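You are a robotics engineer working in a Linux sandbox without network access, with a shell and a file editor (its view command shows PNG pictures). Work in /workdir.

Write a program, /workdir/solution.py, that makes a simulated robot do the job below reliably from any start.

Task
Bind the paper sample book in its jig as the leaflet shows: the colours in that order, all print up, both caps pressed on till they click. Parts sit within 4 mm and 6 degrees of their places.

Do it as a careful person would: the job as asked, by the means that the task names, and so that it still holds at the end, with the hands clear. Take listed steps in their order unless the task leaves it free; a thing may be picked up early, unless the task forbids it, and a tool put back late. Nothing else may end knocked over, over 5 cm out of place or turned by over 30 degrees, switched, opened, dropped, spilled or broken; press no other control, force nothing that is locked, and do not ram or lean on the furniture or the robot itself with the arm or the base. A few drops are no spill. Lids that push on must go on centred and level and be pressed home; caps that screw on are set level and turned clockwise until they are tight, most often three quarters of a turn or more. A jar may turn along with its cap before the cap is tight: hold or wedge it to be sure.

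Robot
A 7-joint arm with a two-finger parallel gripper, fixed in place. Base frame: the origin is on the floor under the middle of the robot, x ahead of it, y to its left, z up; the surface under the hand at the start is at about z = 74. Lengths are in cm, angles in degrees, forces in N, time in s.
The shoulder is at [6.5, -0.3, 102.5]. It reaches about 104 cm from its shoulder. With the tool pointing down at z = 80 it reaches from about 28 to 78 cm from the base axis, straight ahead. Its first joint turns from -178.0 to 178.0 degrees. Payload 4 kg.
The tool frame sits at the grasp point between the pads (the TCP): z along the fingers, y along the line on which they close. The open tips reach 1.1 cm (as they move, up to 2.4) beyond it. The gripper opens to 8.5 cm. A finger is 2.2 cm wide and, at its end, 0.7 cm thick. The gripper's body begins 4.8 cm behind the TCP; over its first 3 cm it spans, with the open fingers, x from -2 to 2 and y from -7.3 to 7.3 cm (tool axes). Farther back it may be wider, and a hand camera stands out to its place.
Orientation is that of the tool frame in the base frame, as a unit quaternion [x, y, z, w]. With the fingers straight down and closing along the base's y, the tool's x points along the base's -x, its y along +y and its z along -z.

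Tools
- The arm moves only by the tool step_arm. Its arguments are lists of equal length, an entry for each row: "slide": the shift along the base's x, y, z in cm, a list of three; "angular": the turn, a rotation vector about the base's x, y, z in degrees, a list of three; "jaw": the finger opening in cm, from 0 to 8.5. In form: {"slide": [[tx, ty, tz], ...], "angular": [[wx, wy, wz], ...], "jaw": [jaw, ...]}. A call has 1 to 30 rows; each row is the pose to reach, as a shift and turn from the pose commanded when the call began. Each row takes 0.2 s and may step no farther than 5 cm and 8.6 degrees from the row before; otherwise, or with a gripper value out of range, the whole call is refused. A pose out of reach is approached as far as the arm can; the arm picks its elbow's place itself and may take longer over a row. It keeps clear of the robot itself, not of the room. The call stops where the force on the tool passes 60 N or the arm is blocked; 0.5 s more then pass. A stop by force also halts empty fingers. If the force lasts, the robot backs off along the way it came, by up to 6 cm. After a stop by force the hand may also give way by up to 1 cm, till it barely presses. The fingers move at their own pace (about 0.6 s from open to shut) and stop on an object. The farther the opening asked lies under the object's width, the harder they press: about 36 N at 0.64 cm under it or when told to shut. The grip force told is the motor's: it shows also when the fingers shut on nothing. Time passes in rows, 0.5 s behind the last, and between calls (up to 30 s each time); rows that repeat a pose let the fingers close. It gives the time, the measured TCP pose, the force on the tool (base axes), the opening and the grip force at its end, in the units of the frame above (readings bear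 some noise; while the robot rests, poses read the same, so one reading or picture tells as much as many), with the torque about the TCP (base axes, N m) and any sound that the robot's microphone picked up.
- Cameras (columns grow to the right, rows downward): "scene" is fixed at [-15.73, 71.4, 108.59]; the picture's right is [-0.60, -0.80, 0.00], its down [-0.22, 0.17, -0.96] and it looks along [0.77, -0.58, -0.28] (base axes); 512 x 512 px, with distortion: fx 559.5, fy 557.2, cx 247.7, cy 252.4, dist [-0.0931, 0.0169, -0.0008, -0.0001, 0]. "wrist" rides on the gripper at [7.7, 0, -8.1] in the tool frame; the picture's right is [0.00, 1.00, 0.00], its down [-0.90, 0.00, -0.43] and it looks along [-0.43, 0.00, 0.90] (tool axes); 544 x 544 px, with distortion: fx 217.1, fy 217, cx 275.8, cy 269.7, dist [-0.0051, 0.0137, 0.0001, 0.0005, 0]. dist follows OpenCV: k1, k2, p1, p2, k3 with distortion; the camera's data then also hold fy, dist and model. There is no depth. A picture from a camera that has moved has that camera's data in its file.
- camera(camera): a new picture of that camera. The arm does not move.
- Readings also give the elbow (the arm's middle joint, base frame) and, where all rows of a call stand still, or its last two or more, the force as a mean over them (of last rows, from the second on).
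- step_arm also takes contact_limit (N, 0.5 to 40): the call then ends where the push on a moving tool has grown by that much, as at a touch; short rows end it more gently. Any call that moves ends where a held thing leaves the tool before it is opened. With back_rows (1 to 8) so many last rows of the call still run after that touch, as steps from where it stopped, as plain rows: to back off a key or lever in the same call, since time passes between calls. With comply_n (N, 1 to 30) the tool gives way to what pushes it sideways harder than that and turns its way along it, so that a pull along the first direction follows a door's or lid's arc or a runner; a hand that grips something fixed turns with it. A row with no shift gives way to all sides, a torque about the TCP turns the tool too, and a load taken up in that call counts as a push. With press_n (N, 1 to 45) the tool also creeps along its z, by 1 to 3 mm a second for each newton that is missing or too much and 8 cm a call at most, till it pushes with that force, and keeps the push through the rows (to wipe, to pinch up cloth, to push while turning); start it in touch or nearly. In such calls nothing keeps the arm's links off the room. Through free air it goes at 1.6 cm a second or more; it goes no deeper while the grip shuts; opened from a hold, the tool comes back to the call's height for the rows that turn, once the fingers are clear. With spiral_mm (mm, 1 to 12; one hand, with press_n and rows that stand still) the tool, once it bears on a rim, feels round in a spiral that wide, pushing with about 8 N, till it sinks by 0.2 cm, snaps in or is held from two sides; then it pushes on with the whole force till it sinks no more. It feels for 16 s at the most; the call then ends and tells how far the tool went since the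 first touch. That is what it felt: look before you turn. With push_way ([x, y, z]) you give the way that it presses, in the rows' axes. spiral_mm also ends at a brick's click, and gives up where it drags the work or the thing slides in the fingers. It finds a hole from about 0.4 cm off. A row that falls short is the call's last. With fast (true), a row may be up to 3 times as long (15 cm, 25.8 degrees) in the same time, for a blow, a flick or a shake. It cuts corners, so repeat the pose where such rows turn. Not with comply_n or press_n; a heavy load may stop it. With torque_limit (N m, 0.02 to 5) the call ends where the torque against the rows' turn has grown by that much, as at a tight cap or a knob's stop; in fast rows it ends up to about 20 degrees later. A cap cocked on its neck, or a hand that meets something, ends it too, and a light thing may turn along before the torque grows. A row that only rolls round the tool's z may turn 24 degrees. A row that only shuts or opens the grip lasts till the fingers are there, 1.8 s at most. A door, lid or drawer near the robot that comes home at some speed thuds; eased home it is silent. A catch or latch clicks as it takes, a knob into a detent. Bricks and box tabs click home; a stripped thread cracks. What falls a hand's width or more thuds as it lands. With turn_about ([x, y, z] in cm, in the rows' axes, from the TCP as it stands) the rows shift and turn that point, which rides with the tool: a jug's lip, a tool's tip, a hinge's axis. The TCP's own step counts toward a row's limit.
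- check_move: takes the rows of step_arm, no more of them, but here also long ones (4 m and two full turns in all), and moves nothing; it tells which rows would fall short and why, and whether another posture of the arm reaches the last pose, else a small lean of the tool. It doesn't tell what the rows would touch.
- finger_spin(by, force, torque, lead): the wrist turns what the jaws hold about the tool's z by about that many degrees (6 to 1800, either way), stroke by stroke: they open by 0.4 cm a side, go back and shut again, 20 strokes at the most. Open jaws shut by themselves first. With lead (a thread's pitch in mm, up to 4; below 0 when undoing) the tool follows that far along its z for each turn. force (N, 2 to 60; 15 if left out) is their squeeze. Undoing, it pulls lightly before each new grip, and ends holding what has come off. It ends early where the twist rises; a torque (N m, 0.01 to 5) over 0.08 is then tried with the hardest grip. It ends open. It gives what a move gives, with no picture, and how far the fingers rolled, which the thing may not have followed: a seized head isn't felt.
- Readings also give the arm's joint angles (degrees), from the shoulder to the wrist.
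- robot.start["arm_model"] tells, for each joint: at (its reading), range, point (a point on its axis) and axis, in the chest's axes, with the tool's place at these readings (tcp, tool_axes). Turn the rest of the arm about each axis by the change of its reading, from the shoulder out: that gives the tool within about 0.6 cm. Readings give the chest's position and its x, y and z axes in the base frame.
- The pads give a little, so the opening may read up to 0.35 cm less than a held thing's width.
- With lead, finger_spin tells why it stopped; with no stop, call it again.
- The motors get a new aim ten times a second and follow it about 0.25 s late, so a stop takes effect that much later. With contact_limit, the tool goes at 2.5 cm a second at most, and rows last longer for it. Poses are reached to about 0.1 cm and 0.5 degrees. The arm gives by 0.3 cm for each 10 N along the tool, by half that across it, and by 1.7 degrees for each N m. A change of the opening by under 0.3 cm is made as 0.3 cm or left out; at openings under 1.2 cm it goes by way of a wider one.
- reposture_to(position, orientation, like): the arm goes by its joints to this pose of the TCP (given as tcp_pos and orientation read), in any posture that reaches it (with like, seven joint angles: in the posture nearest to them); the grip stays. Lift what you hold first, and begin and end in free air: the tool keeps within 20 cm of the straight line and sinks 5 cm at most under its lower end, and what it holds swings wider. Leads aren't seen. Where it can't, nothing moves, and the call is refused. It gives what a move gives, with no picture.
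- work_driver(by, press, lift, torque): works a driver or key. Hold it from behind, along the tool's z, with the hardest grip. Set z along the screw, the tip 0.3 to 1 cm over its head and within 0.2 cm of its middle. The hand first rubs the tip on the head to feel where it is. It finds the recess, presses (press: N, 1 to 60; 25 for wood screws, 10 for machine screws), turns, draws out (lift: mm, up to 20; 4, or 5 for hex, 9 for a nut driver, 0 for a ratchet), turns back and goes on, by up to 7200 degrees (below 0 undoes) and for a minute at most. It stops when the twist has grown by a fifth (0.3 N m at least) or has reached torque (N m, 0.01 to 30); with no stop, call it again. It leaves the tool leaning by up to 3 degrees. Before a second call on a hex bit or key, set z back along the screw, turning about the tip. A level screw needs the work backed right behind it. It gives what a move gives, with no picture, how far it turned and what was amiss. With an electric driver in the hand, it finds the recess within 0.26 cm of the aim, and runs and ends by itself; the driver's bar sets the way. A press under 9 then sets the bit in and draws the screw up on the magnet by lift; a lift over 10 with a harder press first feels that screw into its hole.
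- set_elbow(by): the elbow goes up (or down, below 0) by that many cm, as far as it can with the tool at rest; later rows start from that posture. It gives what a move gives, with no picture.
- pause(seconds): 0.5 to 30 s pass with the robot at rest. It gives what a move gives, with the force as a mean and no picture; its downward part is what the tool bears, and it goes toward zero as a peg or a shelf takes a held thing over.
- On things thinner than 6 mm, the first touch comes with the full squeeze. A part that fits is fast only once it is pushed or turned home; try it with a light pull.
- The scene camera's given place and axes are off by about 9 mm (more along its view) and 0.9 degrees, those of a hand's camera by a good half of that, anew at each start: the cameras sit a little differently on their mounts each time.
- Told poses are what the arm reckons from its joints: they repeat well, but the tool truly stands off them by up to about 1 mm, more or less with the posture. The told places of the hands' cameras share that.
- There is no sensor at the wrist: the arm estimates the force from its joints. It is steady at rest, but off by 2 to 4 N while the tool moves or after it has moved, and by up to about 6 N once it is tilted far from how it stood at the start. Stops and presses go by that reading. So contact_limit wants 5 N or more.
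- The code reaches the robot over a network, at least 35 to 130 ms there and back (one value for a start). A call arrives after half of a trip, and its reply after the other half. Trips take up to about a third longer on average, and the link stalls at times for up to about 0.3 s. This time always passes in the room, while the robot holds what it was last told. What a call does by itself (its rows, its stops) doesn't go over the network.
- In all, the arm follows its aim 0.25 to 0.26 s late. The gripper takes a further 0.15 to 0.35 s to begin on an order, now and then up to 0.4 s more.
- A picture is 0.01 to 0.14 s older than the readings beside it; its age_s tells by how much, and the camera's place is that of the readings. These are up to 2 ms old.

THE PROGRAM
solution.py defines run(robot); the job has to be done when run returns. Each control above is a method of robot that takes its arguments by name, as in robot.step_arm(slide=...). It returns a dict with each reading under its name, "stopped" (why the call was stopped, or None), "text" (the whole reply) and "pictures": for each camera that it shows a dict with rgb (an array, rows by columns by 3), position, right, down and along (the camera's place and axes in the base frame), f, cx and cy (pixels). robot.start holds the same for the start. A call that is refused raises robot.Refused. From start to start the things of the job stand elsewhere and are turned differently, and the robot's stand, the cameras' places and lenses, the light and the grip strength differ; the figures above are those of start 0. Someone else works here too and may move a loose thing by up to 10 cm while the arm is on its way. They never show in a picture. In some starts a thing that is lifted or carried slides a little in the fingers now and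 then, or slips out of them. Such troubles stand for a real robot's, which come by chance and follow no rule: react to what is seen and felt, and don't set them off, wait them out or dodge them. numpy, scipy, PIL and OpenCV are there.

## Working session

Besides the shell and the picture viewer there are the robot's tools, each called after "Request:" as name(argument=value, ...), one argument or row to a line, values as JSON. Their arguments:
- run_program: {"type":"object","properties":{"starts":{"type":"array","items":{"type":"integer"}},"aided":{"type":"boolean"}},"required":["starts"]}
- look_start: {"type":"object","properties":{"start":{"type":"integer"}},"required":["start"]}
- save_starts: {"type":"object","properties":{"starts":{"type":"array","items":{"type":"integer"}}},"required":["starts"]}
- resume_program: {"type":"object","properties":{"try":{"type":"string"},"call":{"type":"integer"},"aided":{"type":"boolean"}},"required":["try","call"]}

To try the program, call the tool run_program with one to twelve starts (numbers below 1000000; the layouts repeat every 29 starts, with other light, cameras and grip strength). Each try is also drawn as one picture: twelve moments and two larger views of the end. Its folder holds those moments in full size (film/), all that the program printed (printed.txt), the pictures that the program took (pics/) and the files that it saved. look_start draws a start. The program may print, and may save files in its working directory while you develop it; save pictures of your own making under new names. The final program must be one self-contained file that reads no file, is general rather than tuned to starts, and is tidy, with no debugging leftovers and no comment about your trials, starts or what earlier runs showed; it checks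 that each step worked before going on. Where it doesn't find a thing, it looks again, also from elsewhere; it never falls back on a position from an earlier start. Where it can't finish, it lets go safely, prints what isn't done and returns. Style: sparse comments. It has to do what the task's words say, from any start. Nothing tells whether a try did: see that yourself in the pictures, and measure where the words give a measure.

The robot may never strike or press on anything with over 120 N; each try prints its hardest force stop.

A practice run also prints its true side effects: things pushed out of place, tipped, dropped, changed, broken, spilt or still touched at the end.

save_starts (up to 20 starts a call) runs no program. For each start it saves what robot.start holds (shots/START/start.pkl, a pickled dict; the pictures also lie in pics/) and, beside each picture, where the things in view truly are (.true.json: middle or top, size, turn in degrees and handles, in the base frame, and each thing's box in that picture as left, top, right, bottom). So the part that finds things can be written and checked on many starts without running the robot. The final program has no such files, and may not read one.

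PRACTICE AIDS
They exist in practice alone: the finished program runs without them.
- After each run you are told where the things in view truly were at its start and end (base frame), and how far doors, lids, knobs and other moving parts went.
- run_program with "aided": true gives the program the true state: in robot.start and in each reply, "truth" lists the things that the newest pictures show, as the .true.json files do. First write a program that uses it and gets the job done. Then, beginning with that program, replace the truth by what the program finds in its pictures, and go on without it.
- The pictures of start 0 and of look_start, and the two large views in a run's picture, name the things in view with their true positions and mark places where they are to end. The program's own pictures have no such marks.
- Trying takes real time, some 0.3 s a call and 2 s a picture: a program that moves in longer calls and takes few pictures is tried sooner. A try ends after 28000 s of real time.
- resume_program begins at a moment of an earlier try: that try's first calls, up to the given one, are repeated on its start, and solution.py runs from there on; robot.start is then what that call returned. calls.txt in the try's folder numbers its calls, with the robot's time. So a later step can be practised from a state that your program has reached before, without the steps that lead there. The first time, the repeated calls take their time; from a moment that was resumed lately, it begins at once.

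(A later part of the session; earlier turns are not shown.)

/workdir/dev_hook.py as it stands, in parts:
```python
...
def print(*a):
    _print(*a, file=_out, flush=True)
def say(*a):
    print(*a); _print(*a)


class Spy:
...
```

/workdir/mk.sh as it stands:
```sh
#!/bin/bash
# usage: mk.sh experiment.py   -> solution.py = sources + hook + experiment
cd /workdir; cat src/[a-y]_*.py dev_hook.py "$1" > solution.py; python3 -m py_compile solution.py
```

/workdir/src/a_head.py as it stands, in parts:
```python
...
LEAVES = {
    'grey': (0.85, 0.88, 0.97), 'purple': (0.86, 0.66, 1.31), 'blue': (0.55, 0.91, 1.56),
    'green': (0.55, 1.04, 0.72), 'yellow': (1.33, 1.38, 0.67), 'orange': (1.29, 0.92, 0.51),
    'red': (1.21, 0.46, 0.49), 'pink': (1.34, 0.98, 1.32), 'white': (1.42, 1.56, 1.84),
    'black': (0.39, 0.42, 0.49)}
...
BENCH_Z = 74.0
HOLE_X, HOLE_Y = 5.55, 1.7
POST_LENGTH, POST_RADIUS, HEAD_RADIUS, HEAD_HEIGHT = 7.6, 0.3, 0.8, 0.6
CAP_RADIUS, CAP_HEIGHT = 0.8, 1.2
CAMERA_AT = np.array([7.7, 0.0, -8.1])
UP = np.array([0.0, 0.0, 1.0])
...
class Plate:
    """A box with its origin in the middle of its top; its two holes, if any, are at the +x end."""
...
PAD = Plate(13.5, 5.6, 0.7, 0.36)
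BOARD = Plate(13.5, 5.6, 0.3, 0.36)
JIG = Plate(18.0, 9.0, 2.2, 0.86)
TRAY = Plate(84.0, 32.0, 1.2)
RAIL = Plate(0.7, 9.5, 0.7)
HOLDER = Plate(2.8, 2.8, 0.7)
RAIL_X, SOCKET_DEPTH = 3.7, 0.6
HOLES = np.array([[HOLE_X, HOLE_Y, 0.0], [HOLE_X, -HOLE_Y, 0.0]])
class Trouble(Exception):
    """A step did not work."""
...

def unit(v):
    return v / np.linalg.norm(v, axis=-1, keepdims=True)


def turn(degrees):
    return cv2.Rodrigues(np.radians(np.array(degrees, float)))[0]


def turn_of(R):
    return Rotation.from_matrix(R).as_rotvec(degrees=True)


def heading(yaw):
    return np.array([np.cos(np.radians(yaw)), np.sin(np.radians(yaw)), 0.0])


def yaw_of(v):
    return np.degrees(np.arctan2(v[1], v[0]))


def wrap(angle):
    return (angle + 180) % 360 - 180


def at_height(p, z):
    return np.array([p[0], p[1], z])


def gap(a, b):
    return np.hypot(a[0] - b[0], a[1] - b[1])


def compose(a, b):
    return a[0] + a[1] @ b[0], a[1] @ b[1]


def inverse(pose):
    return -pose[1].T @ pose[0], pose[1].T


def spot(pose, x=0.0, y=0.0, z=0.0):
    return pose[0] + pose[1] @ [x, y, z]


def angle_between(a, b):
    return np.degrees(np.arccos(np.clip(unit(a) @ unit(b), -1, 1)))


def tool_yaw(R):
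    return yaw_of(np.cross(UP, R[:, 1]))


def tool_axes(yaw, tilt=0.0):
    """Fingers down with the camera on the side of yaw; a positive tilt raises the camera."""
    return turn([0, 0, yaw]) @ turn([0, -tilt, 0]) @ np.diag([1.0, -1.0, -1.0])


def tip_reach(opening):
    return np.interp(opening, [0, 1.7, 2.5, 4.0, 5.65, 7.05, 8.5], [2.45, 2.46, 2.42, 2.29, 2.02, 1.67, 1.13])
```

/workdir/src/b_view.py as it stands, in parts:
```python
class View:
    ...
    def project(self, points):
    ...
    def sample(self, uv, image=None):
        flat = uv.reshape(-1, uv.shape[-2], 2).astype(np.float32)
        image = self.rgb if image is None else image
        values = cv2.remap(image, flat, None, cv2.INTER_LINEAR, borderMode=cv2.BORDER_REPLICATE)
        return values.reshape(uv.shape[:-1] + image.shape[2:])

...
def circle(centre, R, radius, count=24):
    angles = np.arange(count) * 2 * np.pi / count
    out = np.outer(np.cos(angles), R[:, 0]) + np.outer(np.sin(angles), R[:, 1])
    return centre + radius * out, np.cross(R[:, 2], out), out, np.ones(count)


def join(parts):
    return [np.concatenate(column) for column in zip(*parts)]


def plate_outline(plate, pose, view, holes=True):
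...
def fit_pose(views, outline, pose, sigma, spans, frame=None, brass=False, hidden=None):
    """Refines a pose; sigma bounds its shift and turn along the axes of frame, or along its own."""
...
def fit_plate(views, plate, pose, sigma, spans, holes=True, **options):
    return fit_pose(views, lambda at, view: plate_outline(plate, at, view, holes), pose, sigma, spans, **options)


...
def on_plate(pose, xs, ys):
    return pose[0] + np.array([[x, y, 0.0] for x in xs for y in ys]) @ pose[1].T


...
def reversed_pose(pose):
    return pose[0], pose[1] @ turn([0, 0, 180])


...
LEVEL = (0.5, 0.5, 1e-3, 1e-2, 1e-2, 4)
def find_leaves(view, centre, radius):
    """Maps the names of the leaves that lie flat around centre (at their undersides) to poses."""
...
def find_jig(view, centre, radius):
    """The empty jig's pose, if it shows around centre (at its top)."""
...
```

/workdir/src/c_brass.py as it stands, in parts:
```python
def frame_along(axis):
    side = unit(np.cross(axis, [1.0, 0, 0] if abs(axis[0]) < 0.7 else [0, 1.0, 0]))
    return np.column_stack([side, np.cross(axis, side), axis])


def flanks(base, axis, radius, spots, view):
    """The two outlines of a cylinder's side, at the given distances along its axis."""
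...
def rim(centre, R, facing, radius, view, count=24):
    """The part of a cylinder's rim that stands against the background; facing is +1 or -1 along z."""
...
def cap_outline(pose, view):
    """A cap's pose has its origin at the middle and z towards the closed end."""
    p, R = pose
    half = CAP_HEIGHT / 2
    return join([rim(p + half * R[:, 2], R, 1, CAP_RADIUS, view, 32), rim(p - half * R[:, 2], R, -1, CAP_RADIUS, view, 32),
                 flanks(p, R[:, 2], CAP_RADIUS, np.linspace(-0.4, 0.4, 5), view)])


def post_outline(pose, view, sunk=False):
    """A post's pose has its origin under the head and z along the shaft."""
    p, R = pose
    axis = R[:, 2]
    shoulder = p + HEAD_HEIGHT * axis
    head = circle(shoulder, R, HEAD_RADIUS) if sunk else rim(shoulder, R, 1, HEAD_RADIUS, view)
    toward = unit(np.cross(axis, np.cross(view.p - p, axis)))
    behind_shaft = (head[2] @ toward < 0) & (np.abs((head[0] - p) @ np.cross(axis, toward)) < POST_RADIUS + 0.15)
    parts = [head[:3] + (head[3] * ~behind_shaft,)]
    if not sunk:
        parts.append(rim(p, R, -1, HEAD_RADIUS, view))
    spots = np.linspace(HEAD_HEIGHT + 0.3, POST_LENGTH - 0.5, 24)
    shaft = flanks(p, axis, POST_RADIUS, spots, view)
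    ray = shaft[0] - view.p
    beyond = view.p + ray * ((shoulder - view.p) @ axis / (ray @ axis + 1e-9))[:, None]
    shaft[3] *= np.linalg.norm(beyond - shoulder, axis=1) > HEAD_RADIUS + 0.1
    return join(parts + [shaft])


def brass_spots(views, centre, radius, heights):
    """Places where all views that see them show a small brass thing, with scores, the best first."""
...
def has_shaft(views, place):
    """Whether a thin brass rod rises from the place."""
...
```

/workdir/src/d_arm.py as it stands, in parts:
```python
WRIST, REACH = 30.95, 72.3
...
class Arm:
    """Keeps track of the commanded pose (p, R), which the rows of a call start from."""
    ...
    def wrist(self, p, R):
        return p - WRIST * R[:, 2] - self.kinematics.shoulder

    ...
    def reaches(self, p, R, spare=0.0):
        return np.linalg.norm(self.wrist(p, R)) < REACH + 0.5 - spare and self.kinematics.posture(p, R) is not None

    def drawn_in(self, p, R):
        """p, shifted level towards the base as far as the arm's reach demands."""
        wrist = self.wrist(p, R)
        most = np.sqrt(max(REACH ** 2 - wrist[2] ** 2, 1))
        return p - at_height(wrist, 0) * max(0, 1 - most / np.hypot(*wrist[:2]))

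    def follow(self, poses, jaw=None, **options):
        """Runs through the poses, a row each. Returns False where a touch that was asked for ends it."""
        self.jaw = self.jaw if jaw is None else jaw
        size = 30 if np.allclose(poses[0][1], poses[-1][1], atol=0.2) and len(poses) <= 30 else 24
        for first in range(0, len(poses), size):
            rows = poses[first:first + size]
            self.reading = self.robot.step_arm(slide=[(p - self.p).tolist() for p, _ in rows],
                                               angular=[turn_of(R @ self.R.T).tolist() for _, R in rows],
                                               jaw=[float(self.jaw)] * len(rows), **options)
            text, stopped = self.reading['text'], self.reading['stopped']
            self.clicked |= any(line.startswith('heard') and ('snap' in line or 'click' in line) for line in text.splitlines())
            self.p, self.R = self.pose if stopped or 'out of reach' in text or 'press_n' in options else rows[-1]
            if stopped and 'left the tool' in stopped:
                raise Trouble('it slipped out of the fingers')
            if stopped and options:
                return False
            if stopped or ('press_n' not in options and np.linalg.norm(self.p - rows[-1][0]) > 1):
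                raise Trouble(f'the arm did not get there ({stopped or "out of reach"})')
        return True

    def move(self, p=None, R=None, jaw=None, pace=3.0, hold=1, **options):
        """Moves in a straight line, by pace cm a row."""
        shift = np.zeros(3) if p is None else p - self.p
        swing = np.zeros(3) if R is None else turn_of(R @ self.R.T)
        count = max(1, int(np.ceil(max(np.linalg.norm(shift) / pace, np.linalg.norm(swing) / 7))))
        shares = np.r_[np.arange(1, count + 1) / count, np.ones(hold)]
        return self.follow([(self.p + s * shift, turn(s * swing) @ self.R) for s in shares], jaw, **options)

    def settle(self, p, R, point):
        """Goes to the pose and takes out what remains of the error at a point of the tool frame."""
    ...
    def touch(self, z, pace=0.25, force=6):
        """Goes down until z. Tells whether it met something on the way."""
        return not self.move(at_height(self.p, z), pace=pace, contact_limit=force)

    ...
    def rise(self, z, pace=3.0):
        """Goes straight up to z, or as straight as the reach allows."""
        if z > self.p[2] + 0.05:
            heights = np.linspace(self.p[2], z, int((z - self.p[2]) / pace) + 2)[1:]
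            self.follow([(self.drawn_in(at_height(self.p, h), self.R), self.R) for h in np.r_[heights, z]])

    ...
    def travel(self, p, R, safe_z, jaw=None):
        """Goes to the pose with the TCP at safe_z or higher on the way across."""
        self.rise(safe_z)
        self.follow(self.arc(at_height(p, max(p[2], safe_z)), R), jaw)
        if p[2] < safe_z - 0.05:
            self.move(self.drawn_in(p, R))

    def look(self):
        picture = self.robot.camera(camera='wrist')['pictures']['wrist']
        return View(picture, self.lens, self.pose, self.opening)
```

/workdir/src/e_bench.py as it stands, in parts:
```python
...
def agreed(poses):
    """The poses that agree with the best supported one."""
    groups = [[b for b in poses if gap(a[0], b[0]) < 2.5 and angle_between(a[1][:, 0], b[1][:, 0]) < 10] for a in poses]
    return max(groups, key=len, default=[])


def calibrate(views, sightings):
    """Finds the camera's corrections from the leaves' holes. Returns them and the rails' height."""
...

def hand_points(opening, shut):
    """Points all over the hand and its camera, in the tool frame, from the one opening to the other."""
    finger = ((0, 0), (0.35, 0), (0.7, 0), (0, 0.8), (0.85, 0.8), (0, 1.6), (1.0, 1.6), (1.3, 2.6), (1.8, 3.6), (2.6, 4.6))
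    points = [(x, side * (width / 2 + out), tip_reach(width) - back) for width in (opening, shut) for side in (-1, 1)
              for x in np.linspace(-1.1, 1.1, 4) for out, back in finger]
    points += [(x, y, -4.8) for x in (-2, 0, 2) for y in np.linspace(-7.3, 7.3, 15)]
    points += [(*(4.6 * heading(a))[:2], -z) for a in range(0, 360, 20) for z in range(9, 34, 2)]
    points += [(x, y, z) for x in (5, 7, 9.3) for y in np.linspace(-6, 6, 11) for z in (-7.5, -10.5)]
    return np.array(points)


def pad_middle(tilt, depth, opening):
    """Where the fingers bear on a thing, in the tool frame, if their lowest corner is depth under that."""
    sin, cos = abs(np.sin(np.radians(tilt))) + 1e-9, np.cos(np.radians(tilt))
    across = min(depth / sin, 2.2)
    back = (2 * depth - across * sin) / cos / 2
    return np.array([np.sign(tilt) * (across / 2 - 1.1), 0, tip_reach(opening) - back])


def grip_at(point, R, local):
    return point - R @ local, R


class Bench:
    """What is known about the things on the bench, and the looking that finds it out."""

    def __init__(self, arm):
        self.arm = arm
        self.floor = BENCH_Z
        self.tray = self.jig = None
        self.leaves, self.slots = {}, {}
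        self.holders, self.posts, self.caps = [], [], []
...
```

View /workdir/v/a.png

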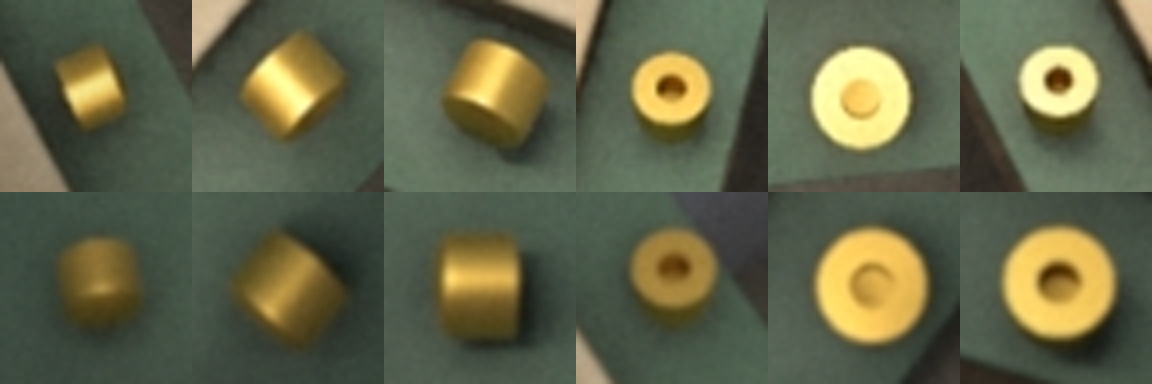

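```bash
cd /workdir && python3 - <<'EOF'
s=open('src/e_bench.py').read()
a=s.index('def hand_points'); b=s.index('class Bench')
calib=s[:a]; hand=s[a:b]
open('src/e_calib.py','w').write(calib.rstrip()+'\n')
open('src/f_parts.py','w').write('\n\n'+hand+'''class Part:
    """A thing to be handled. pose is where it was last seen; sure is whether it should still be there."""
    brass = True
    squeeze = 0.0

    def __init__(self, name, pose=None):
        self.name, self.pose, self.sure, self.fitted = name, pose, pose is not None, False

    def fit(self, views, pose, sigma, spans, **options):
        return fit_pose(views, self.outline, pose, sigma, spans, brass=self.brass, **options)


class Leaf(Part):
    brass = False
    width, squeeze, openings = PAD.width, PAD.width - 0.8, (7.2, 6.5)
    sway, least_share = (0.5, 0.5, 0.15, 1, 0.6, 4), 0.5

    def __init__(self, name):
        super().__init__(name)
        self.plate = BOARD if name in ('grey', 'black') else PAD

    def outline(self, pose, view):
        return plate_outline(self.plate, pose, view)

    def boxes(self):
        return [(self.plate, self.pose)]

    def grips(self, yaws, tilts):
        """(cost, tool pose) for grips across the width; at yaw 0 the camera is over the holes."""
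        deepest = self.plate.height + 0.22
        for yaw in yaws:
            for tilt in tilts:
                for depth in deepest + np.array([0.35, 0, -0.15, -0.28, -0.4] if tilt > 25 else [0, -0.15, -0.28, -0.4]):
                    for x in np.linspace(-3.5, 3.5, 15):
                        cost = abs(tilt) / 12 + abs(x) / 2 + 6 * (deepest - depth)
                        yield cost, grip_at(spot(self.pose, x), self.pose[1] @ tool_axes(yaw, tilt), pad_middle(tilt, depth, self.width))


class Post(Part):
    width, openings = 2 * POST_RADIUS, (2.6, 1.8)
    sway, least_share = (0.15, 0.15, 0.03, 0.5, 0.5, 1e-2), 0.35

    @property
    def standing(self):
        return self.pose[1][2, 2] > 0.9

    def outline(self, pose, view):
        return post_outline(pose, view, sunk=pose[1][2, 2] > 0.9)

    def boxes(self):
        return [(Plate(0.7, 0.7, 0), (spot(self.pose, z=z) + 0.3 * UP, np.eye(3))) for z in np.linspace(0, POST_LENGTH - 0.3, 8)]

    def grips(self, azimuth):
        if self.standing:
            point = spot(self.pose, z=POST_LENGTH - 1.5)
            for swing in range(-135, 136, 15):
                for tilt in (0, 12, 24, 36):
                    yield abs(swing) / 60 + tilt / 12, grip_at(point, tool_axes(azimuth + swing, tilt), pad_middle(tilt, 1.4, self.width))
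            return
        for tilt in (55, 62, 69):
            for z in (4.0, 3.0, 5.0, 6.0):
                for depth in (0.38, 0.28, 0.18):
                    R = tool_axes(yaw_of(-self.pose[1][:, 2]), tilt)
                    yield abs(tilt - 62) / 10 + abs(z - 4) / 3 - 8 * depth, grip_at(spot(self.pose, z=z), R, pad_middle(tilt, depth, self.width))


class Cap(Part):
    width, openings = 2 * CAP_RADIUS, (3.2, 2.4)
    sway, least_share = (0.2, 0.2, 0.2, 1, 1, 1e-2), 0.4

    @property
    def upright(self):
        return self.pose[1][2, 2] > 0.8

    def outline(self, pose, view):
        return cap_outline(pose, view)

    def boxes(self):
        return [(Plate(1.6, 1.6, 0), (self.pose[0] + 0.7 * UP, np.eye(3)))]

    def grips(self, azimuth, tilts):
        axis = self.pose[1][:, 2]
        lying = abs(axis[2]) < 0.6
        for yaw in (yaw_of(axis), yaw_of(-axis)) if lying else azimuth + np.arange(-165, 181, 15):
            for tilt in tilts:
                R = tool_axes(yaw, tilt)
                for depth in (0.6, 0.45) if lying else (0.42, 0.3):
                    for x in (0, 0.35, -0.35, 0.6, -0.6) if tilt == 0 else (0,):
                        cost = abs(wrap(yaw - azimuth)) / 120 + abs(tilt - tilts[0]) / 15 + 2 * abs(x) - 4 * depth
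                        yield cost, grip_at(self.pose[0], R, pad_middle(tilt, depth, self.width) + [x, 0, 0])
''')
s=open('src/a_head.py').read()
s=s.replace('''def unit(v):''','''def unit(v):''')
open('src/a_head.py','w').write(s)

s=open('src/c_brass.py').read()
s=s.replace('''def post_outline(''','''def bore_contrast(views, pose, end):
    """How much darker than its rim the middle of a cap's end is; None if no view shows that end aslant."""
    centre, contrasts = spot(pose, z=end * CAP_HEIGHT / 2), []
    for view in views:
        if 18 < angle_between(view.p - centre, end * pose[1][:, 2]) < 62:
            inner, outer = (view.sample(view.project(circle(centre, pose[1], radius, 16)[0]))[:, :2].sum(1) for radius in (0.17, 0.57))
            contrasts.append(1 - np.percentile(inner, 30) / np.percentile(outer, 15))
    return np.mean(contrasts) if contrasts else None


def tip_outline(base, tip, view):
    """The free length of a post that stands in the jig."""
    axis, length = unit(tip - base), np.linalg.norm(tip - base)
    return join([rim(tip - 0.12 * axis, frame_along(axis), 1, POST_RADIUS, view),
                 flanks(base, axis, POST_RADIUS, np.linspace(max(length - 3.5, 0.35), length - 0.2, 8), view)])


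def post_outline(''')
open('src/c_brass.py','w').write(s)
EOF
rm src/e_bench.py
cat > src/g_bench.py <<'EOF'


class Bench:
    """What is known about the things on the bench, and the looking that finds it out."""

    def __init__(self, arm):
        self.arm = arm
        self.floor = BENCH_Z
        self.tray = self.jig = None
        self.leaves = [Leaf(name) for name in LEAVES]
        self.posts = [Post('first post'), Post('second post')]
        self.caps = [Cap('first cap'), Cap('second cap')]
        self.slots, self.holders, self.obstacles = [], [], []

    @property
    def tray_z(self):
        return self.floor + TRAY.height

    @property
    def book_z(self):
        return self.jig[0][2] + sum(leaf.plate.height for leaf in self.leaves if leaf.fitted)

    @property
    def tip_z(self):
        return self.tray_z + JIG.height - SOCKET_DEPTH + POST_LENGTH

    @property
    def safe_z(self):
        """The height of the TCP at which the fingers pass over everything."""
        return self.tip_z + 4.2

    def socket(self, number):
        return spot(self.jig, *HOLES[number])

    def boxes(self, but=None):
        """Everything that stands in the hand's way, as boxes."""
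        boxes = [(Plate(400, 400, 1), (self.floor * UP, np.eye(3)))] + self.obstacles
        if self.tray:
            leaflet = spot(self.tray, 0, 36 * np.sign(self.tray[0] @ self.tray[1][:, 1]), 27)
            boxes += [(TRAY, self.tray), (Plate(TRAY.length, 20, 27), (leaflet, self.tray[1]))]
            boxes += [(RAIL, (spot(slot, x), slot[1])) for slot in self.slots for x in (-RAIL_X, RAIL_X)]
            boxes += [(HOLDER, (at_height(p, self.tray_z + HOLDER.height), self.tray[1])) for p in self.holders]
        if self.jig:
            boxes.append((JIG, self.jig))
        for part in self.leaves + self.posts + self.caps:
            if part.pose and part is not but:
                boxes += part.boxes()
        return boxes

    def free(self, tool, points, margin, but=None):
        """Whether points of the tool frame keep above the boxes, these widened by margin."""
        points = tool[0] + points @ tool[1].T
        points = points[points[:, 2] < self.floor + 30]
        for plate, (p, R) in self.boxes(but):
            x, y, z = ((points - p) @ R).T
            if np.any((np.abs(x) < plate.length / 2 + margin) & (np.abs(y) < plate.width / 2 + margin) & (z < 0.04)):
                return False
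        return True

    def ground(self, p):
        return self.tray_z if covers(TRAY, self.tray, p) else self.floor

    def view_of(self, target, distance, swing=0.0, slant=0.0):
        """A picture of the target, slant degrees off the vertical and swung round from the robot's side."""
        arm, hand = self.arm, hand_points(8.5, 8.5)
        options = [(more, less, farther) for more in (0, 10, -10, 20, -20, 30) for less in (1, 0.7, 0.4, 0) for farther in (0, 3, 7, 14)]
        for more, less, farther in sorted(options, key=lambda o: abs(o[0]) / 15 + 3 * (1 - o[1]) + o[2] / 4):
            yaw = arm.azimuth(target) + less * swing
            camera = target - (distance + farther) * tool_axes(yaw, slant + more)[:, 2]
            p, R = grip_at(camera, tool_axes(yaw, slant + more + 10), CAMERA_AT)
            if self.free((p - 1.5 * UP, R), hand, 1.5) and arm.reaches(p, R, spare=0.5):
                arm.travel(p, R, self.safe_z, jaw=8.5)
                return arm.look()
        raise Trouble('there is no place to look from')

    def views_of(self, target, distance):
        return [self.view_of(target, distance, swing, slant) for swing, slant in ((-70, 28), (0, 5), (70, 28))]

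    def sweep(self, radius=46, height=40, azimuths=(65, 45, 25, 5, -15)):
        views = []
        for azimuth in azimuths:
            camera = at_height(self.arm.kinematics.shoulder + radius * heading(azimuth), self.floor + height)
            self.arm.travel(*grip_at(camera, tool_axes(azimuth, 26), CAMERA_AT), self.safe_z, jaw=8.5)
            views.append(self.arm.look())
        return views

    def leaves_in(self, view):
        rails = self.tray_z + RAIL.height
        ahead = view.p + 1.2 * (view.p[2] - rails) * at_height(view.R[:, 2] + 0.25 * view.tool[1][:, 0], 0)
        return find_leaves(view, at_height(ahead, rails), min(1.1 * (view.p[2] - rails) + 4, 42))

    def survey(self):
        overview = self.sweep()
        views = overview + self.calibrate_camera(overview)
        self.place_leaves(views)
        if not all(leaf.sure for leaf in self.leaves):
            overview += self.sweep(56, 32, (-8, 8, 24, 40, 56))
            views += overview[5:]
            self.place_leaves(views)
        self.place_tray()
        jigs = agreed([pose for pose in (find_jig(view, self.tray[0] + JIG.height * UP, 26) for view in views) if pose])
        self.jig = jigs[0] if jigs else None
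        posts, caps = list(self.posts), list(self.caps)
        for p in self.brass_in(overview, self.tray[0], 56):
            if posts and has_shaft(views, at_height(p, self.tray_z)):
                posts.pop(0).pose = at_height(p, self.tray_z), np.eye(3)
                self.holders.append(p)
            elif caps:
                caps.pop(0).pose = at_height(p, self.ground(p) + CAP_HEIGHT / 2), np.eye(3)

    def calibrate_camera(self, overview):
        """Looks at the nearest leaves from all round and corrects the camera's data. Returns those views."""
        sightings, views = [self.leaves_in(view) for view in overview], []
        groups = [agreed([found[name] for found in sightings if name in found]) for name in LEAVES]
        places = [poses[0][0] for poses in groups if len(poses) > 1]
        if not places:
            raise Trouble('no leaves are in sight')
        centre = min(places, key=lambda p: sum(min(gap(p, other), 20) for other in places) + 2 * abs(gap(p, UP) - 56))
        for distance, swing, slant in ((22, -145, -10), (24, -90, 25), (34, -60, -5), (22, -70, -30), (22, 0, -30),
                                       (22, 0, 25), (22, 70, -10), (24, 90, 25), (22, 145, -10), (34, 145, -5)):
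            views.append(self.view_of(centre, distance, swing, slant))
            sightings.append(self.leaves_in(views[-1]))
        self.arm.lens, rails = calibrate(overview + views, sightings)
        self.floor = rails - RAIL.height - TRAY.height
        return views

    def place_leaves(self, views):
        sightings = [self.leaves_in(view) for view in views]
        for leaf in self.leaves:
            poses = agreed([found[leaf.name] for found in sightings if leaf.name in found])
            if len(poses) > 1:
                showing = [view for view, found in zip(views, sightings) if any(found.get(leaf.name) is pose for pose in poses)]
                middle = min(poses, key=lambda a: sum(gap(a[0], b[0]) for b in poses))
                leaf.pose, leaf.sure = leaf.fit(showing, middle, LEVEL, (3, 1.5))[0], True

    def place_tray(self):
        """The leaves' slots fill the tray from end to end and from side to side."""
        self.slots = [(leaf.pose[0] - leaf.plate.height * UP, leaf.pose[1]) for leaf in self.leaves if leaf.pose]
        R = min((R for _, R in self.slots), key=lambda R: sum(angle_between(R[:, 0], other[:, 0]) for _, other in self.slots))
        local = np.array([p for p, _ in self.slots]) @ R
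        self.tray = at_height(R @ (local.min(0) + local.max(0)) / 2, self.tray_z), R

    def brass_in(self, views, centre, radius):
        """Small brass things on and about the tray, apart from the leaves and the jig."""
        taken = [(leaf.plate, leaf.pose) for leaf in self.leaves if leaf.pose] + ([(JIG, self.jig)] if self.jig else [])
        return [p for _, p in brass_spots(views, centre, radius, (self.floor + 0.7, self.tray_z + 0.6))
                if covers(Plate(TRAY.length + 12, TRAY.width, 0), self.tray, p, 8)
                and not any(covers(plate, pose, p, 0.4) for plate, pose in taken)]

    def locate_jig(self):
        """Measures the empty jig from close by, after a search if it is not where it was."""
        for _ in range(3):
            if self.jig:
                views = self.views_of(spot(self.jig, 3), 21)
                pose, share = fit_plate(views, JIG, self.jig, (0.5, 0.5, 0.05, 1e-2, 1e-2, 4), (6, 3, 1.5))
                if share > 0.45:
                    self.jig = pose
                    return
            views = self.views_of(self.tray[0], 36)
            jigs = agreed([pose for pose in (find_jig(view, self.tray[0] + JIG.height * UP, 32) for view in views) if pose])
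            self.jig = jigs[0] if jigs else None
        raise Trouble('the jig is not to be found')

    def locate(self, part):
        """Finds a part and measures how it lies: first where it was last, then all over the bench."""
        measure = {Leaf: self.measure_leaf, Post: self.measure_post, Cap: self.measure_cap}[type(part)]
        last = part.pose[0] if part.pose else self.tray[0]
        part.pose, part.sure = None, False
        for place in self.places_for(part, at_height(last, self.tray_z + 0.6)):
            part.pose = measure(part, place)
            if part.pose:
                part.sure = True
                return
        raise Trouble(f'the {part.name} is not to be found')

    def places_for(self, part, last):
        yield last
        if isinstance(part, Leaf):
            for view in self.sweep() + self.sweep(56, 32, (-8, 8, 24, 40, 56)):
                pose = self.leaves_in(view).get(part.name)
                if pose:
                    yield pose[0]
            return
        others = [other.pose[0] for other in self.posts + self.caps if other.pose and other.sure]
        for views, centre, radius in ((lambda: self.views_of(last, 27), last, 18), (self.sweep, self.tray[0], 56)):
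            spots = [p for p in self.brass_in(views(), centre, radius) if all(gap(p, other) > 1.5 for other in others)]
            yield from spots[:4]

    def measure_leaf(self, leaf, place):
        views, best, best_share = self.views_of(place, 30), None, 0.5
        for view in views:
            for z in (self.tray_z, self.tray_z + 1.4, self.book_z):
                pose = find_leaves(view, at_height(place, z), 22).get(leaf.name)
                if pose:
                    pose, share = leaf.fit(views, pose, (1, 1, 1.5, 10, 10, 5), (8, 5, 3, 1.5))
                    if share > best_share:
                        best, best_share = pose, share
        return best

    def measure_post(self, post, place):
        views = self.views_of(place + 2 * UP, 20)
        spots = self.brass_in(views, place, 4)
        if not spots:
            return None
        foot = at_height(min(spots, key=lambda p: gap(p, place)), self.ground(place))
        pose, share = post.fit(views, (foot, np.eye(3)), (0.3, 0.3, 0.03, 1, 1, 1e-2), (5, 3, 1.5))
        return pose if share > 0.5 else None

    def measure_cap(self, cap, place):
        views = self.views_of(place, 15)
        spots = [p for p in self.brass_in(views, place, 6) if all(gap(p, o.pose[0]) > 1.2 for o in self.caps if o.pose and o.sure)]
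        if not spots:
            return None
        centre = min(spots, key=lambda p: gap(p, place))
        axes = [UP] + [heading(yaw) for yaw in range(0, 180, 20)]
        fits = [cap.fit(views, (centre, frame_along(axis)), (0.4, 0.4, 0.4, 6, 6, 1e-2), (5, 3, 2, 1.5)) for axis in axes]
        pose, share = max(fits, key=lambda f: f[1])
        print('cap shares', np.round([f[1] for f in fits], 2), pose[0], pose[1][:, 2])
        if share < 0.5:
            return None
        axis = pose[1][:, 2]
        if abs(axis[2]) > 0.7:
            pose = pose[0], frame_along(UP if abs(axis[2]) > 0.99 else axis * np.sign(axis[2]))
        else:
            for end in (-1, 1):
                views.append(self.view_of(pose[0], 15, wrap(yaw_of(end * axis) - self.arm.azimuth(pose[0])), 45))
        near, far = (bore_contrast(views, pose, end) for end in (1, -1))
        print('bore', near, far)
        if (0.15 if near is None else near) > (0.15 if far is None else far):
            pose = pose[0], pose[1] @ turn([180, 0, 0])
        return pose
EOF
python3 - <<'EOF'
s=open('/workdir/src/a_head.py').read()
s=s.replace('''def angle_between(''','''def covers(plate, pose, p, margin=0.0):
    x, y, _ = spot(inverse(pose), *p)
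    return abs(x) < plate.length / 2 + margin and abs(y) < plate.width / 2 + margin


def angle_between(''')
open('/workdir/src/a_head.py','w').write(s)
EOF
cat > src/h_job.py <<'EOF'


def tilt_for(held):
    """The tool's tilt that stands the held part's z axis upright."""
    axis = held[1][:, 2]
    return np.degrees(np.arctan2(axis[0], -axis[2]))


def raised(pose, by):
    return pose[0] + by * UP, pose[1]


class Binder:
    def __init__(self, robot):
        self.arm = Arm(robot)
        self.bench = Bench(self.arm)
        self.part = self.held = None

    # Handling that all parts share. held is the pose of the part in the tool frame.

    def choose(self, part, options, usable=None):
        """The cheapest of the (cost, tool pose) options that is clear and in reach, and the opening for it."""
        ways = [(penalty, margin, opening, hand_points(opening, part.width)) for penalty, margin, opening in
                ((0, 0.5, part.openings[0]), (1, 0.3, part.openings[1]), (3, 0.1, part.openings[1]))]
        options = [(cost + way[0], tool, way) for cost, tool in options
                   if np.linalg.norm(self.arm.wrist(*tool)) < REACH + 0.5 for way in ways]
        for _, tool, (_, margin, opening, hand) in sorted(options, key=lambda option: option[0]):
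            if (self.bench.free(tool, hand, margin, but=part) and self.arm.reaches(*tool) and self.arm.reaches(*raised(tool, 1.5))
                    and (usable is None or usable(compose(inverse(tool), part.pose)))):
                return tool, opening
        return None

    def pick(self, part, plan):
        """Takes the part as plan() says, looking at it again on the way down."""
        arm, bench = self.arm, self.bench
        for _ in range(3):
            choice, before = plan(), part.pose
            if not choice:
                raise Trouble(f'there is no way to grip the {part.name}')
            grip = compose(inverse(before), choice[0])
            arm.travel(*raised(choice[0], 7), bench.safe_z, jaw=choice[1])
            views = [arm.look()]
            self.confirm(part, views, (6, 3, 1.5))
            if gap(before[0], part.pose[0]) < 0.4:
                break
        arm.move(*raised(compose(part.pose, grip), 2.5 + 1.5 * isinstance(part, Post)))
        self.confirm(part, [arm.look()], (3, 1.5))
        tool = compose(part.pose, grip)
        arm.move(at_height(tool[0], arm.p[2]), tool[1])
        if arm.touch(tool[0][2], pace=0.5, force=8) and arm.pose[0][2] > tool[0][2] + 0.25:
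            bench.obstacles += [(Plate(0.5, 0.5, 0), (spot(arm.pose, 0, y, tip_reach(arm.opening)), np.eye(3)))
                                for y in (-arm.opening / 2 - 0.35, arm.opening / 2 + 0.35)]
            raise Trouble(f'something is in the way of the fingers at the {part.name}')
        arm.grip(part.squeeze)
        if abs(arm.opening - part.width) > 0.4:
            raise Trouble(f'the fingers missed the {part.name}')
        self.part, self.held = part, compose(inverse(arm.pose), part.pose)
        self.held[0][1] = 0
        self.watch_held()
        arm.rise(arm.p[2] + 2, pace=1)

    def confirm(self, part, views, spans):
        pose, share = part.fit(views, part.pose, part.sway, spans)
        print('confirm', part.name, pose[0], pose[0] - part.pose[0], turn_of(pose[1] @ part.pose[1].T), round(share, 2))
        if share < part.least_share:
            raise Trouble(f'the {part.name} is not where it was')
        part.pose = pose

    def watch_held(self, view=None):
        """Measures how the part sits in the fingers. Returns how far it has shifted there."""
        part, view = self.part, view or self.arm.look()
        if abs(self.arm.opening - part.width) > 0.4:
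            raise Trouble('it slipped out of the fingers')
        tool = view.tool
        pivot = spot(tool, z=tip_reach(part.width) - 0.7), tool[1]
        pose, share = part.fit([view], compose(tool, self.held), part.play, (4, 2, 1.5), frame=pivot)
        held = compose(inverse(tool), pose)
        shift = np.linalg.norm(held[0] - self.held[0]) + 0.1 * np.linalg.norm(turn_of(held[1] @ self.held[1].T))
        print('held', part.name, held[0], held[0] - self.held[0], turn_of(held[1] @ self.held[1].T), round(share, 2))
        if share > 0.25:
            self.held = held
        return shift

    def tool_for(self, pose):
        return compose(pose, inverse(self.held))

    def release(self, opening=None):
        arm, part = self.arm, self.part
        part.pose = compose(arm.pose, self.held)
        self.part = None
        arm.grip(opening or part.openings[1])
        arm.rise(arm.p[2] + 3, pace=1)

    def stances(self, held, point, local, yaw_cost):
        """(cost, tool pose) for each yaw that stands the held part upright with the tool's point local at point."""
        azimuth = self.arm.azimuth(point)
        return [(abs(swing) / 120 + yaw_cost(azimuth + swing), grip_at(point, tool_axes(azimuth + swing, tilt_for(held)), local))
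                for swing in range(-165, 181, 15)]

    # Posts

    def post_stance(self, post, held, number):
        bench = self.bench
        line = yaw_of(bench.socket(0) - bench.socket(1))
        if not -36 < tilt_for(held) < 60:
            return None
        options = self.stances(held, bench.socket(number) - SOCKET_DEPTH * UP, held[0],
                               lambda yaw: 20 * (abs(np.cos(np.radians(yaw - line))) > 0.75))
        return self.choose(post, [(cost, tool) for cost, tool in options if self.arm.reaches(*raised(tool, 3), spare=0.5)])

    def set_post(self, post):
        arm, bench, number = self.arm, self.bench, self.bench.posts.index(post)
        self.pick(post, lambda: self.choose(post, post.grips(arm.azimuth(post.pose[0])),
                                            lambda held: self.post_stance(post, held, number)))
        (_, R), opening = self.post_stance(post, self.held, number)
        behind = -2.0 * heading(tool_yaw(R))
        hang = -(R @ self.held[0])[2]
        arm.travel(*grip_at(bench.socket(number) + behind + 2 * UP, R, self.held[0]), bench.tip_z + 0.8 + hang)
        view = arm.look()
        self.watch_held(view)
        self.track_jig(view)
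        if not arm.touch(arm.p[2] - 3):
            raise Trouble('the post does not meet the jig')
        view = arm.look()
        self.watch_held(view)
        self.track_jig(view)
        top = arm.pose[0][2]
        print('foot at', compose(arm.pose, self.held)[0], 'jig', bench.jig[0])
        for offset in [np.zeros(3)] + [0.08 * heading(yaw) for yaw in range(0, 360, 60)] + [0.17 * heading(yaw) for yaw in range(0, 360, 36)]:
            arm.rise(top + 0.25)
            p, _ = grip_at(bench.socket(number) + offset, R, self.held[0])
            arm.settle(at_height(p, top + 0.25), R, self.held[0])
            arm.touch(top - SOCKET_DEPTH - 0.5, pace=0.15)
            print('insert', offset, arm.pose[0][2] - top)
            if arm.pose[0][2] < top - SOCKET_DEPTH + 0.2:
                break
        else:
            raise Trouble('the post does not go into its socket')
        self.release(opening)
        post.pose = bench.socket(number) - SOCKET_DEPTH * UP, np.eye(3)
        self.confirm(post, [arm.look()], (3, 1.5))
        post.fitted = True

    def track_jig(self, view):
        bench = self.bench
        pose, share = fit_plate([view], JIG, bench.jig, (0.3, 0.3, 1e-3, 1e-2, 1e-2, 1), (4, 2, 1.5), holes=not bench.leaves[0].fitted)
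        print('jig', pose[0], pose[0] - bench.jig[0], turn_of(pose[1] @ bench.jig[1].T), round(share, 2))
        if share > 0.15:
            bench.jig = pose

    # Leaves

    def over_posts(self, leaf, tips, z):
        """The leaf's pose with its holes over the tips and its underside at z."""
        R = turn([0, 0, yaw_of(tips[0] - tips[1]) - 90])
        return at_height(tips.mean(0) - HOLE_X * R[:, 0], z + leaf.plate.height), R

    def can_thread(self, leaf, held):
        bench = self.bench
        tips = np.array([bench.socket(0), bench.socket(1)])
        tools = [compose(self.over_posts(leaf, tips, z), inverse(held)) for z in (bench.tip_z + 1.5, bench.book_z)]
        return all(self.arm.reaches(*tool, spare=0.3) for tool in tools)

    def lay_leaf(self, leaf):
        def plan():
            return self.choose(leaf, leaf.grips((0,), (0, 12, 24)), lambda held: self.can_thread(leaf, held))

        if not plan():
            self.pick(leaf, lambda: self.choose(leaf, leaf.grips((180, 0), (15, 30, 40, 48, 55, 62)), lambda held: self.parking(leaf, held)))
            self.park_leaf(leaf)
        self.pick(leaf, plan)
        self.thread(leaf)

    def parking(self, leaf, held):
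        """A tool pose that lays the held leaf on a free pair of rails near the robot."""
        bench = self.bench
        outline = on_plate(held, np.linspace(-7, 7, 15), np.linspace(-4.4, 4.4, 9)) - leaf.plate.height * held[1][:, 2]
        options = []
        for p, R in bench.slots:
            for cost, pose in enumerate(((p, R), reversed_pose((p, R)))):
                tool = compose(raised(pose, leaf.plate.height), inverse(held))
                if gap(p, self.arm.kinematics.shoulder) < REACH - 4 and bench.free(raised(tool, 0.15), outline, 0.2, but=leaf):
                    options.append((cost + gap(p, bench.jig[0]) / 20, raised(tool, 0.1)))
        return self.choose(leaf, options)

    def park_leaf(self, leaf):
        choice = self.parking(leaf, self.held)
        if not choice:
            raise Trouble(f'there is no place to lay the {leaf.name} leaf down')
        tool, opening = choice
        self.arm.travel(*raised(tool, 2), self.bench.safe_z)
        self.watch_held()
        self.arm.touch(tool[0][2] - 0.5)
        self.release(opening)

    def track_tips(self, view):
        bench, tips = self.bench, []
        for number, post in enumerate(bench.posts):
            base, tip = at_height(post.pose[0], bench.book_z), spot(post.pose, z=POST_LENGTH)
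            x, share = fit([view], lambda x, view: tip_outline(base + [x[0], x[1], 0] + [x[2], x[3], 0], tip + [x[0], x[1], 0], view),
                           np.zeros(4), (0.2, 0.2, 0.05, 0.05), (4, 2, 1.5))
            print('tip', number, tip, x, round(share, 2))
            tips.append(tip + [x[0], x[1], 0] if share > 0.4 else tip)
        return np.array(tips)

    def thread(self, leaf):
        arm, bench = self.arm, self.bench
        tips = np.array([spot(post.pose, z=POST_LENGTH) for post in bench.posts])
        for attempt in range(4):
            pose = self.over_posts(leaf, tips, bench.tip_z + 1.5)
            tool = self.tool_for((spot(pose, -2.4), pose[1]))
            if attempt:
                arm.rise(tool[0][2], pace=1)
                arm.move(arm.drawn_in(*tool), tool[1])
            else:
                arm.travel(*tool, bench.safe_z)
            view = arm.look()
            self.watch_held(view)
            self.track_jig(view)
            tips = self.track_tips(view)
            arm.move(*self.tool_for(self.over_posts(leaf, tips, bench.tip_z + 1.0)))
            arm.settle(*self.tool_for(self.over_posts(leaf, tips, bench.tip_z + 0.3)), spot(self.held, HOLE_X))
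            blocked = arm.touch(arm.p[2] - 0.3 - 0.55, pace=0.15)
            if self.watch_held() < 0.3 and not blocked:
                break
        else:
            raise Trouble(f'the {leaf.name} leaf does not go over the posts')
        lowest = min(spot(arm.pose, x, 0, tip_reach(leaf.width))[2] for x in (-1.1, 1.1))
        lowest = min(lowest, compose(arm.pose, self.held)[0][2] - leaf.plate.height)
        arm.touch(arm.p[2] - (lowest - bench.book_z - 0.05), pace=0.5, force=8)
        self.release(leaf.openings[0])
        leaf.pose = self.over_posts(leaf, tips, bench.book_z)
        arm.rise(bench.safe_z)
        self.confirm(leaf, [arm.look()], (4, 2, 1.5))
        leaf.fitted = True

    # Caps

    def cap_stance(self, cap, held, number):
        if not -36 < tilt_for(held) < 60:
            return None
        options = self.stances(held, at_height(self.bench.posts[number].pose[0], self.bench.tip_z + 0.5), held[0], lambda yaw: 0)
        post, self.bench.posts[number].pose = self.bench.posts[number].pose, None
        choice = self.choose(cap, [(cost, raised(tool, -0.4)) for cost, tool in options if self.arm.reaches(*raised(tool, 2), spare=0.5)])
        self.bench.posts[number].pose = post
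        return choice

    def cap_parking(self, cap, held):
        """A tool pose that turns the held cap a quarter towards upright, just over free tray between two rails."""
        bench, tilt = self.bench, tilt_for(held)
        up = np.array([np.sin(np.radians(tilt)), 0, -np.cos(np.radians(tilt))])
        now = cap.pose[1][2, 2]
        tilts = [t for t in ((tilt,) if now > -0.6 else (wrap(tilt + 90), wrap(tilt - 90))) if -37 < t < 62]
        options = []
        for t in tilts:
            for p, R in bench.slots:
                for yaw in yaw_of(R[:, 0]) + np.arange(0, 360, 45):
                    tool = grip_at(at_height(p, bench.tray_z), tool_axes(yaw, t), held[0])
                    corner = min(spot(tool, x, 0, tip_reach(cap.width))[2] for x in (-1.1, 1.1))
                    tool = raised(tool, max(bench.tray_z - corner, CAP_RADIUS - 0.2) + 0.1)
                    cost = abs(gap(p, self.arm.kinematics.shoulder) - 55) / 10 + abs(wrap(yaw - self.arm.azimuth(p))) / 90
                    options.append((cost, tool))
        return self.choose(cap, options)

    def fit_cap(self, cap):
        arm, bench, number = self.arm, self.bench, self.bench.caps.index(cap)
        for _ in range(3):
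            if cap.upright:
                break
            self.pick(cap, lambda: self.choose(cap, cap.grips(arm.azimuth(cap.pose[0]), (55, -35, 60, -30)),
                                               lambda held: self.cap_parking(cap, held)))
            choice = self.cap_parking(cap, self.held)
            if not choice:
                raise Trouble('there is no place to set the cap down')
            arm.travel(*raised(choice[0], 1.5), bench.safe_z + 1)
            arm.touch(choice[0][0][2])
            self.release(choice[1])
            bench.locate(cap)
        self.pick(cap, lambda: self.choose(cap, cap.grips(arm.azimuth(cap.pose[0]), (0, 12, 24, 36, 48)),
                                           lambda held: self.cap_stance(cap, held, number)))
        (_, R), opening = self.cap_stance(cap, self.held, number)
        tip = spot(bench.posts[number].pose, z=POST_LENGTH)
        arm.travel(*grip_at(tip + 2.2 * UP - 1.0 * heading(tool_yaw(R)), R, self.held[0]), bench.safe_z + 1)
        view = arm.look()
        self.watch_held(view)
        tip = self.track_tips(view)[number]
        arm.settle(*grip_at(tip + (CAP_HEIGHT / 2 + 0.3) * UP, R, self.held[0]), self.held[0])
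        arm.touch(arm.p[2] - 1.4, pace=0.15)
        arm.look()
        arm.clicked = False
        for force in (15, 25):
            arm.move(hold=10, press_n=force, push_way=[0, 0, -1])
            print('cap z', compose(arm.pose, self.held)[0][2] - bench.tip_z)
            if arm.clicked:
                break
        arm.look()
        self.release(opening)
        cap.pose = at_height(tip, bench.book_z + CAP_HEIGHT / 2 + 0.1), np.eye(3)
        self.confirm(cap, [arm.look()], (4, 2, 1.5))
        cap.fitted = True

    # The job

    def see_to(self, part, step):
        for attempt in range(6):
            try:
                if not part.sure:
                    self.bench.locate(part)
                return step(part)
            except Trouble as trouble:
                say(f'{part.name}: {trouble}')
                part.sure = False
                self.recover()
        raise Trouble(f'gave up on the {part.name}')

    def recover(self):
        arm = self.arm
        if self.part:
            if abs(arm.opening - self.part.width) < 0.4:
                raise Trouble('still holding')
            self.part.pose, self.part = compose(arm.pose, self.held), None
        arm.look()
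        arm.rise(self.bench.safe_z + 3)

    def bind(self):
        bench = self.bench
        bench.survey()
        bench.locate_jig()
        for parts, step in ((bench.posts, self.set_post), (bench.leaves, self.lay_leaf), (bench.caps, self.fit_cap)):
            for part in parts:
                self.see_to(part, step)
                print('=== done', part.name)
        self.arm.rise(bench.safe_z + 8)
EOF
python3 - <<'EOF'
s=open('/workdir/src/f_parts.py').read()
s=s.replace("    sway, least_share = (0.5, 0.5, 0.15, 1, 0.6, 4), 0.5\n","    sway, play, least_share = (0.5, 0.5, 0.15, 1, 0.6, 4), (0.5, 0.2, 0.2, 1, 3, 1), 0.5\n")
s=s.replace("    sway, least_share = (0.15, 0.15, 0.03, 0.5, 0.5, 1e-2), 0.35\n","    sway, play, least_share = (0.15, 0.15, 0.03, 0.5, 0.5, 1e-2), (0.03, 0.1, 0.03, 0.5, 2, 1e-2), 0.35\n")
s=s.replace("    sway, least_share = (0.2, 0.2, 0.2, 1, 1, 1e-2), 0.4\n","    sway, play, least_share = (0.2, 0.2, 0.02, 1, 1, 1e-2), (0.1, 0.1, 0.02, 0.1, 1, 1e-2), 0.4\n")
open('/workdir/src/f_parts.py','w').write(s)
EOF
cat > exp/full.py <<'EOF'

def run(robot):
    robot = Spy(robot)
    job = Binder(robot)
    try:
        job.bind()
        say('finished')
    except Trouble as t:
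        say('FAILED', t)
    finally:
        _pickle.dump(dict(lens=job.arm.lens, floor=job.bench.floor, tray=job.bench.tray, jig=job.bench.jig), open('state.pkl', 'wb'))
        print('lens', job.arm.lens, 'floor', job.bench.floor)
EOF
./mk.sh exp/full.py
```

```text
(no output)
```

Request:
run_program(
  starts=[0],
  aided=true,
)

```text
start 0: the program ran to its end; ended at 607 s after 455 calls; force stops 0; side effects: none; picture: runs/013_start0/film.png
truly, at the start (base frame, cm): binding jig middle [53.5, 16.7, 76.3], turned -96.0 degrees; grey punched board middle [37.5, 25.5, 76.0], turned -45.0 degrees; purple sample pad middle [81.7, -5.2, 76.2], turned -45.0 degrees; blue sample pad middle [39.7, 50.3, 76.2], turned -45.0 degrees; green sample pad middle [77.1, 12.8, 76.2], turned -45.0 degrees; yellow sample pad middle [26.2, 36.8, 76.2], turned -45.0 degrees; orange sample pad middle [70.4, 6.1, 76.2], turned -45.0 degrees; red sample pad middle [44.3, 32.2, 76.2], turned -45.0 degrees; pink sample pad middle [88.5, 1.5, 76.2], turned -45.0 degrees; white sample pad middle [33.0, 43.6, 76.2], turned -45.0 degrees; black title board middle [51.0, 39.0, 76.0], turned -45.0 degrees; brass binding post middle [62.3, 0.1, 79.0], turned -45.0 degrees; brass binding post middle [66.5, -4.2, 79.0], turned -45.0 degrees; brass post cap middle [74.1, -21.8, 74.6], turned -100.0 degrees; brass post cap middle [67.0, 0.0, 75.8], turned 2.0 degrees
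truly, at the end (base frame, cm): binding jig middle [53.5, 16.7, 76.3], turned -96.0 degrees; grey punched board middle [53.5, 16.6, 77.5], turned -96.0 degrees; purple sample pad middle [53.5, 16.7, 78.0], turned -96.0 degrees; blue sample pad middle [53.5, 16.7, 78.7], turned -96.0 degrees; green sample pad middle [53.5, 16.7, 79.4], turned -97.0 degrees; yellow sample pad middle [53.4, 16.7, 80.1], turned -97.0 degrees; orange sample pad middle [53.5, 16.6, 80.8], turned -96.0 degrees; red sample pad middle [53.2, 16.8, 82.9], turned -98.0 degrees; pink sample pad middle [88.5, 1.5, 76.2], turned -45.0 degrees; white sample pad middle [33.0, 43.6, 76.2], turned -45.0 degrees; black title board middle [51.0, 39.0, 76.0], turned -45.0 degrees; brass binding post middle [55.8, 22.0, 80.6], turned -6.0 degrees; brass binding post middle [52.4, 22.4, 80.6], turned 0.0 degrees; brass post cap middle [74.1, -21.8, 74.6], turned -100.0 degrees; address label middle [15.1, 72.4, 81.6], turned -45.0 degrees; sample book board middle [57.3, 19.2, 74.9], turned -45.0 degrees
red: the red is not where it was
red: the red is not to be found
red: the red is not to be found
red: the red is not to be found
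red: the red is not to be found
red: the red is not to be found
FAILED gave up on the red
```

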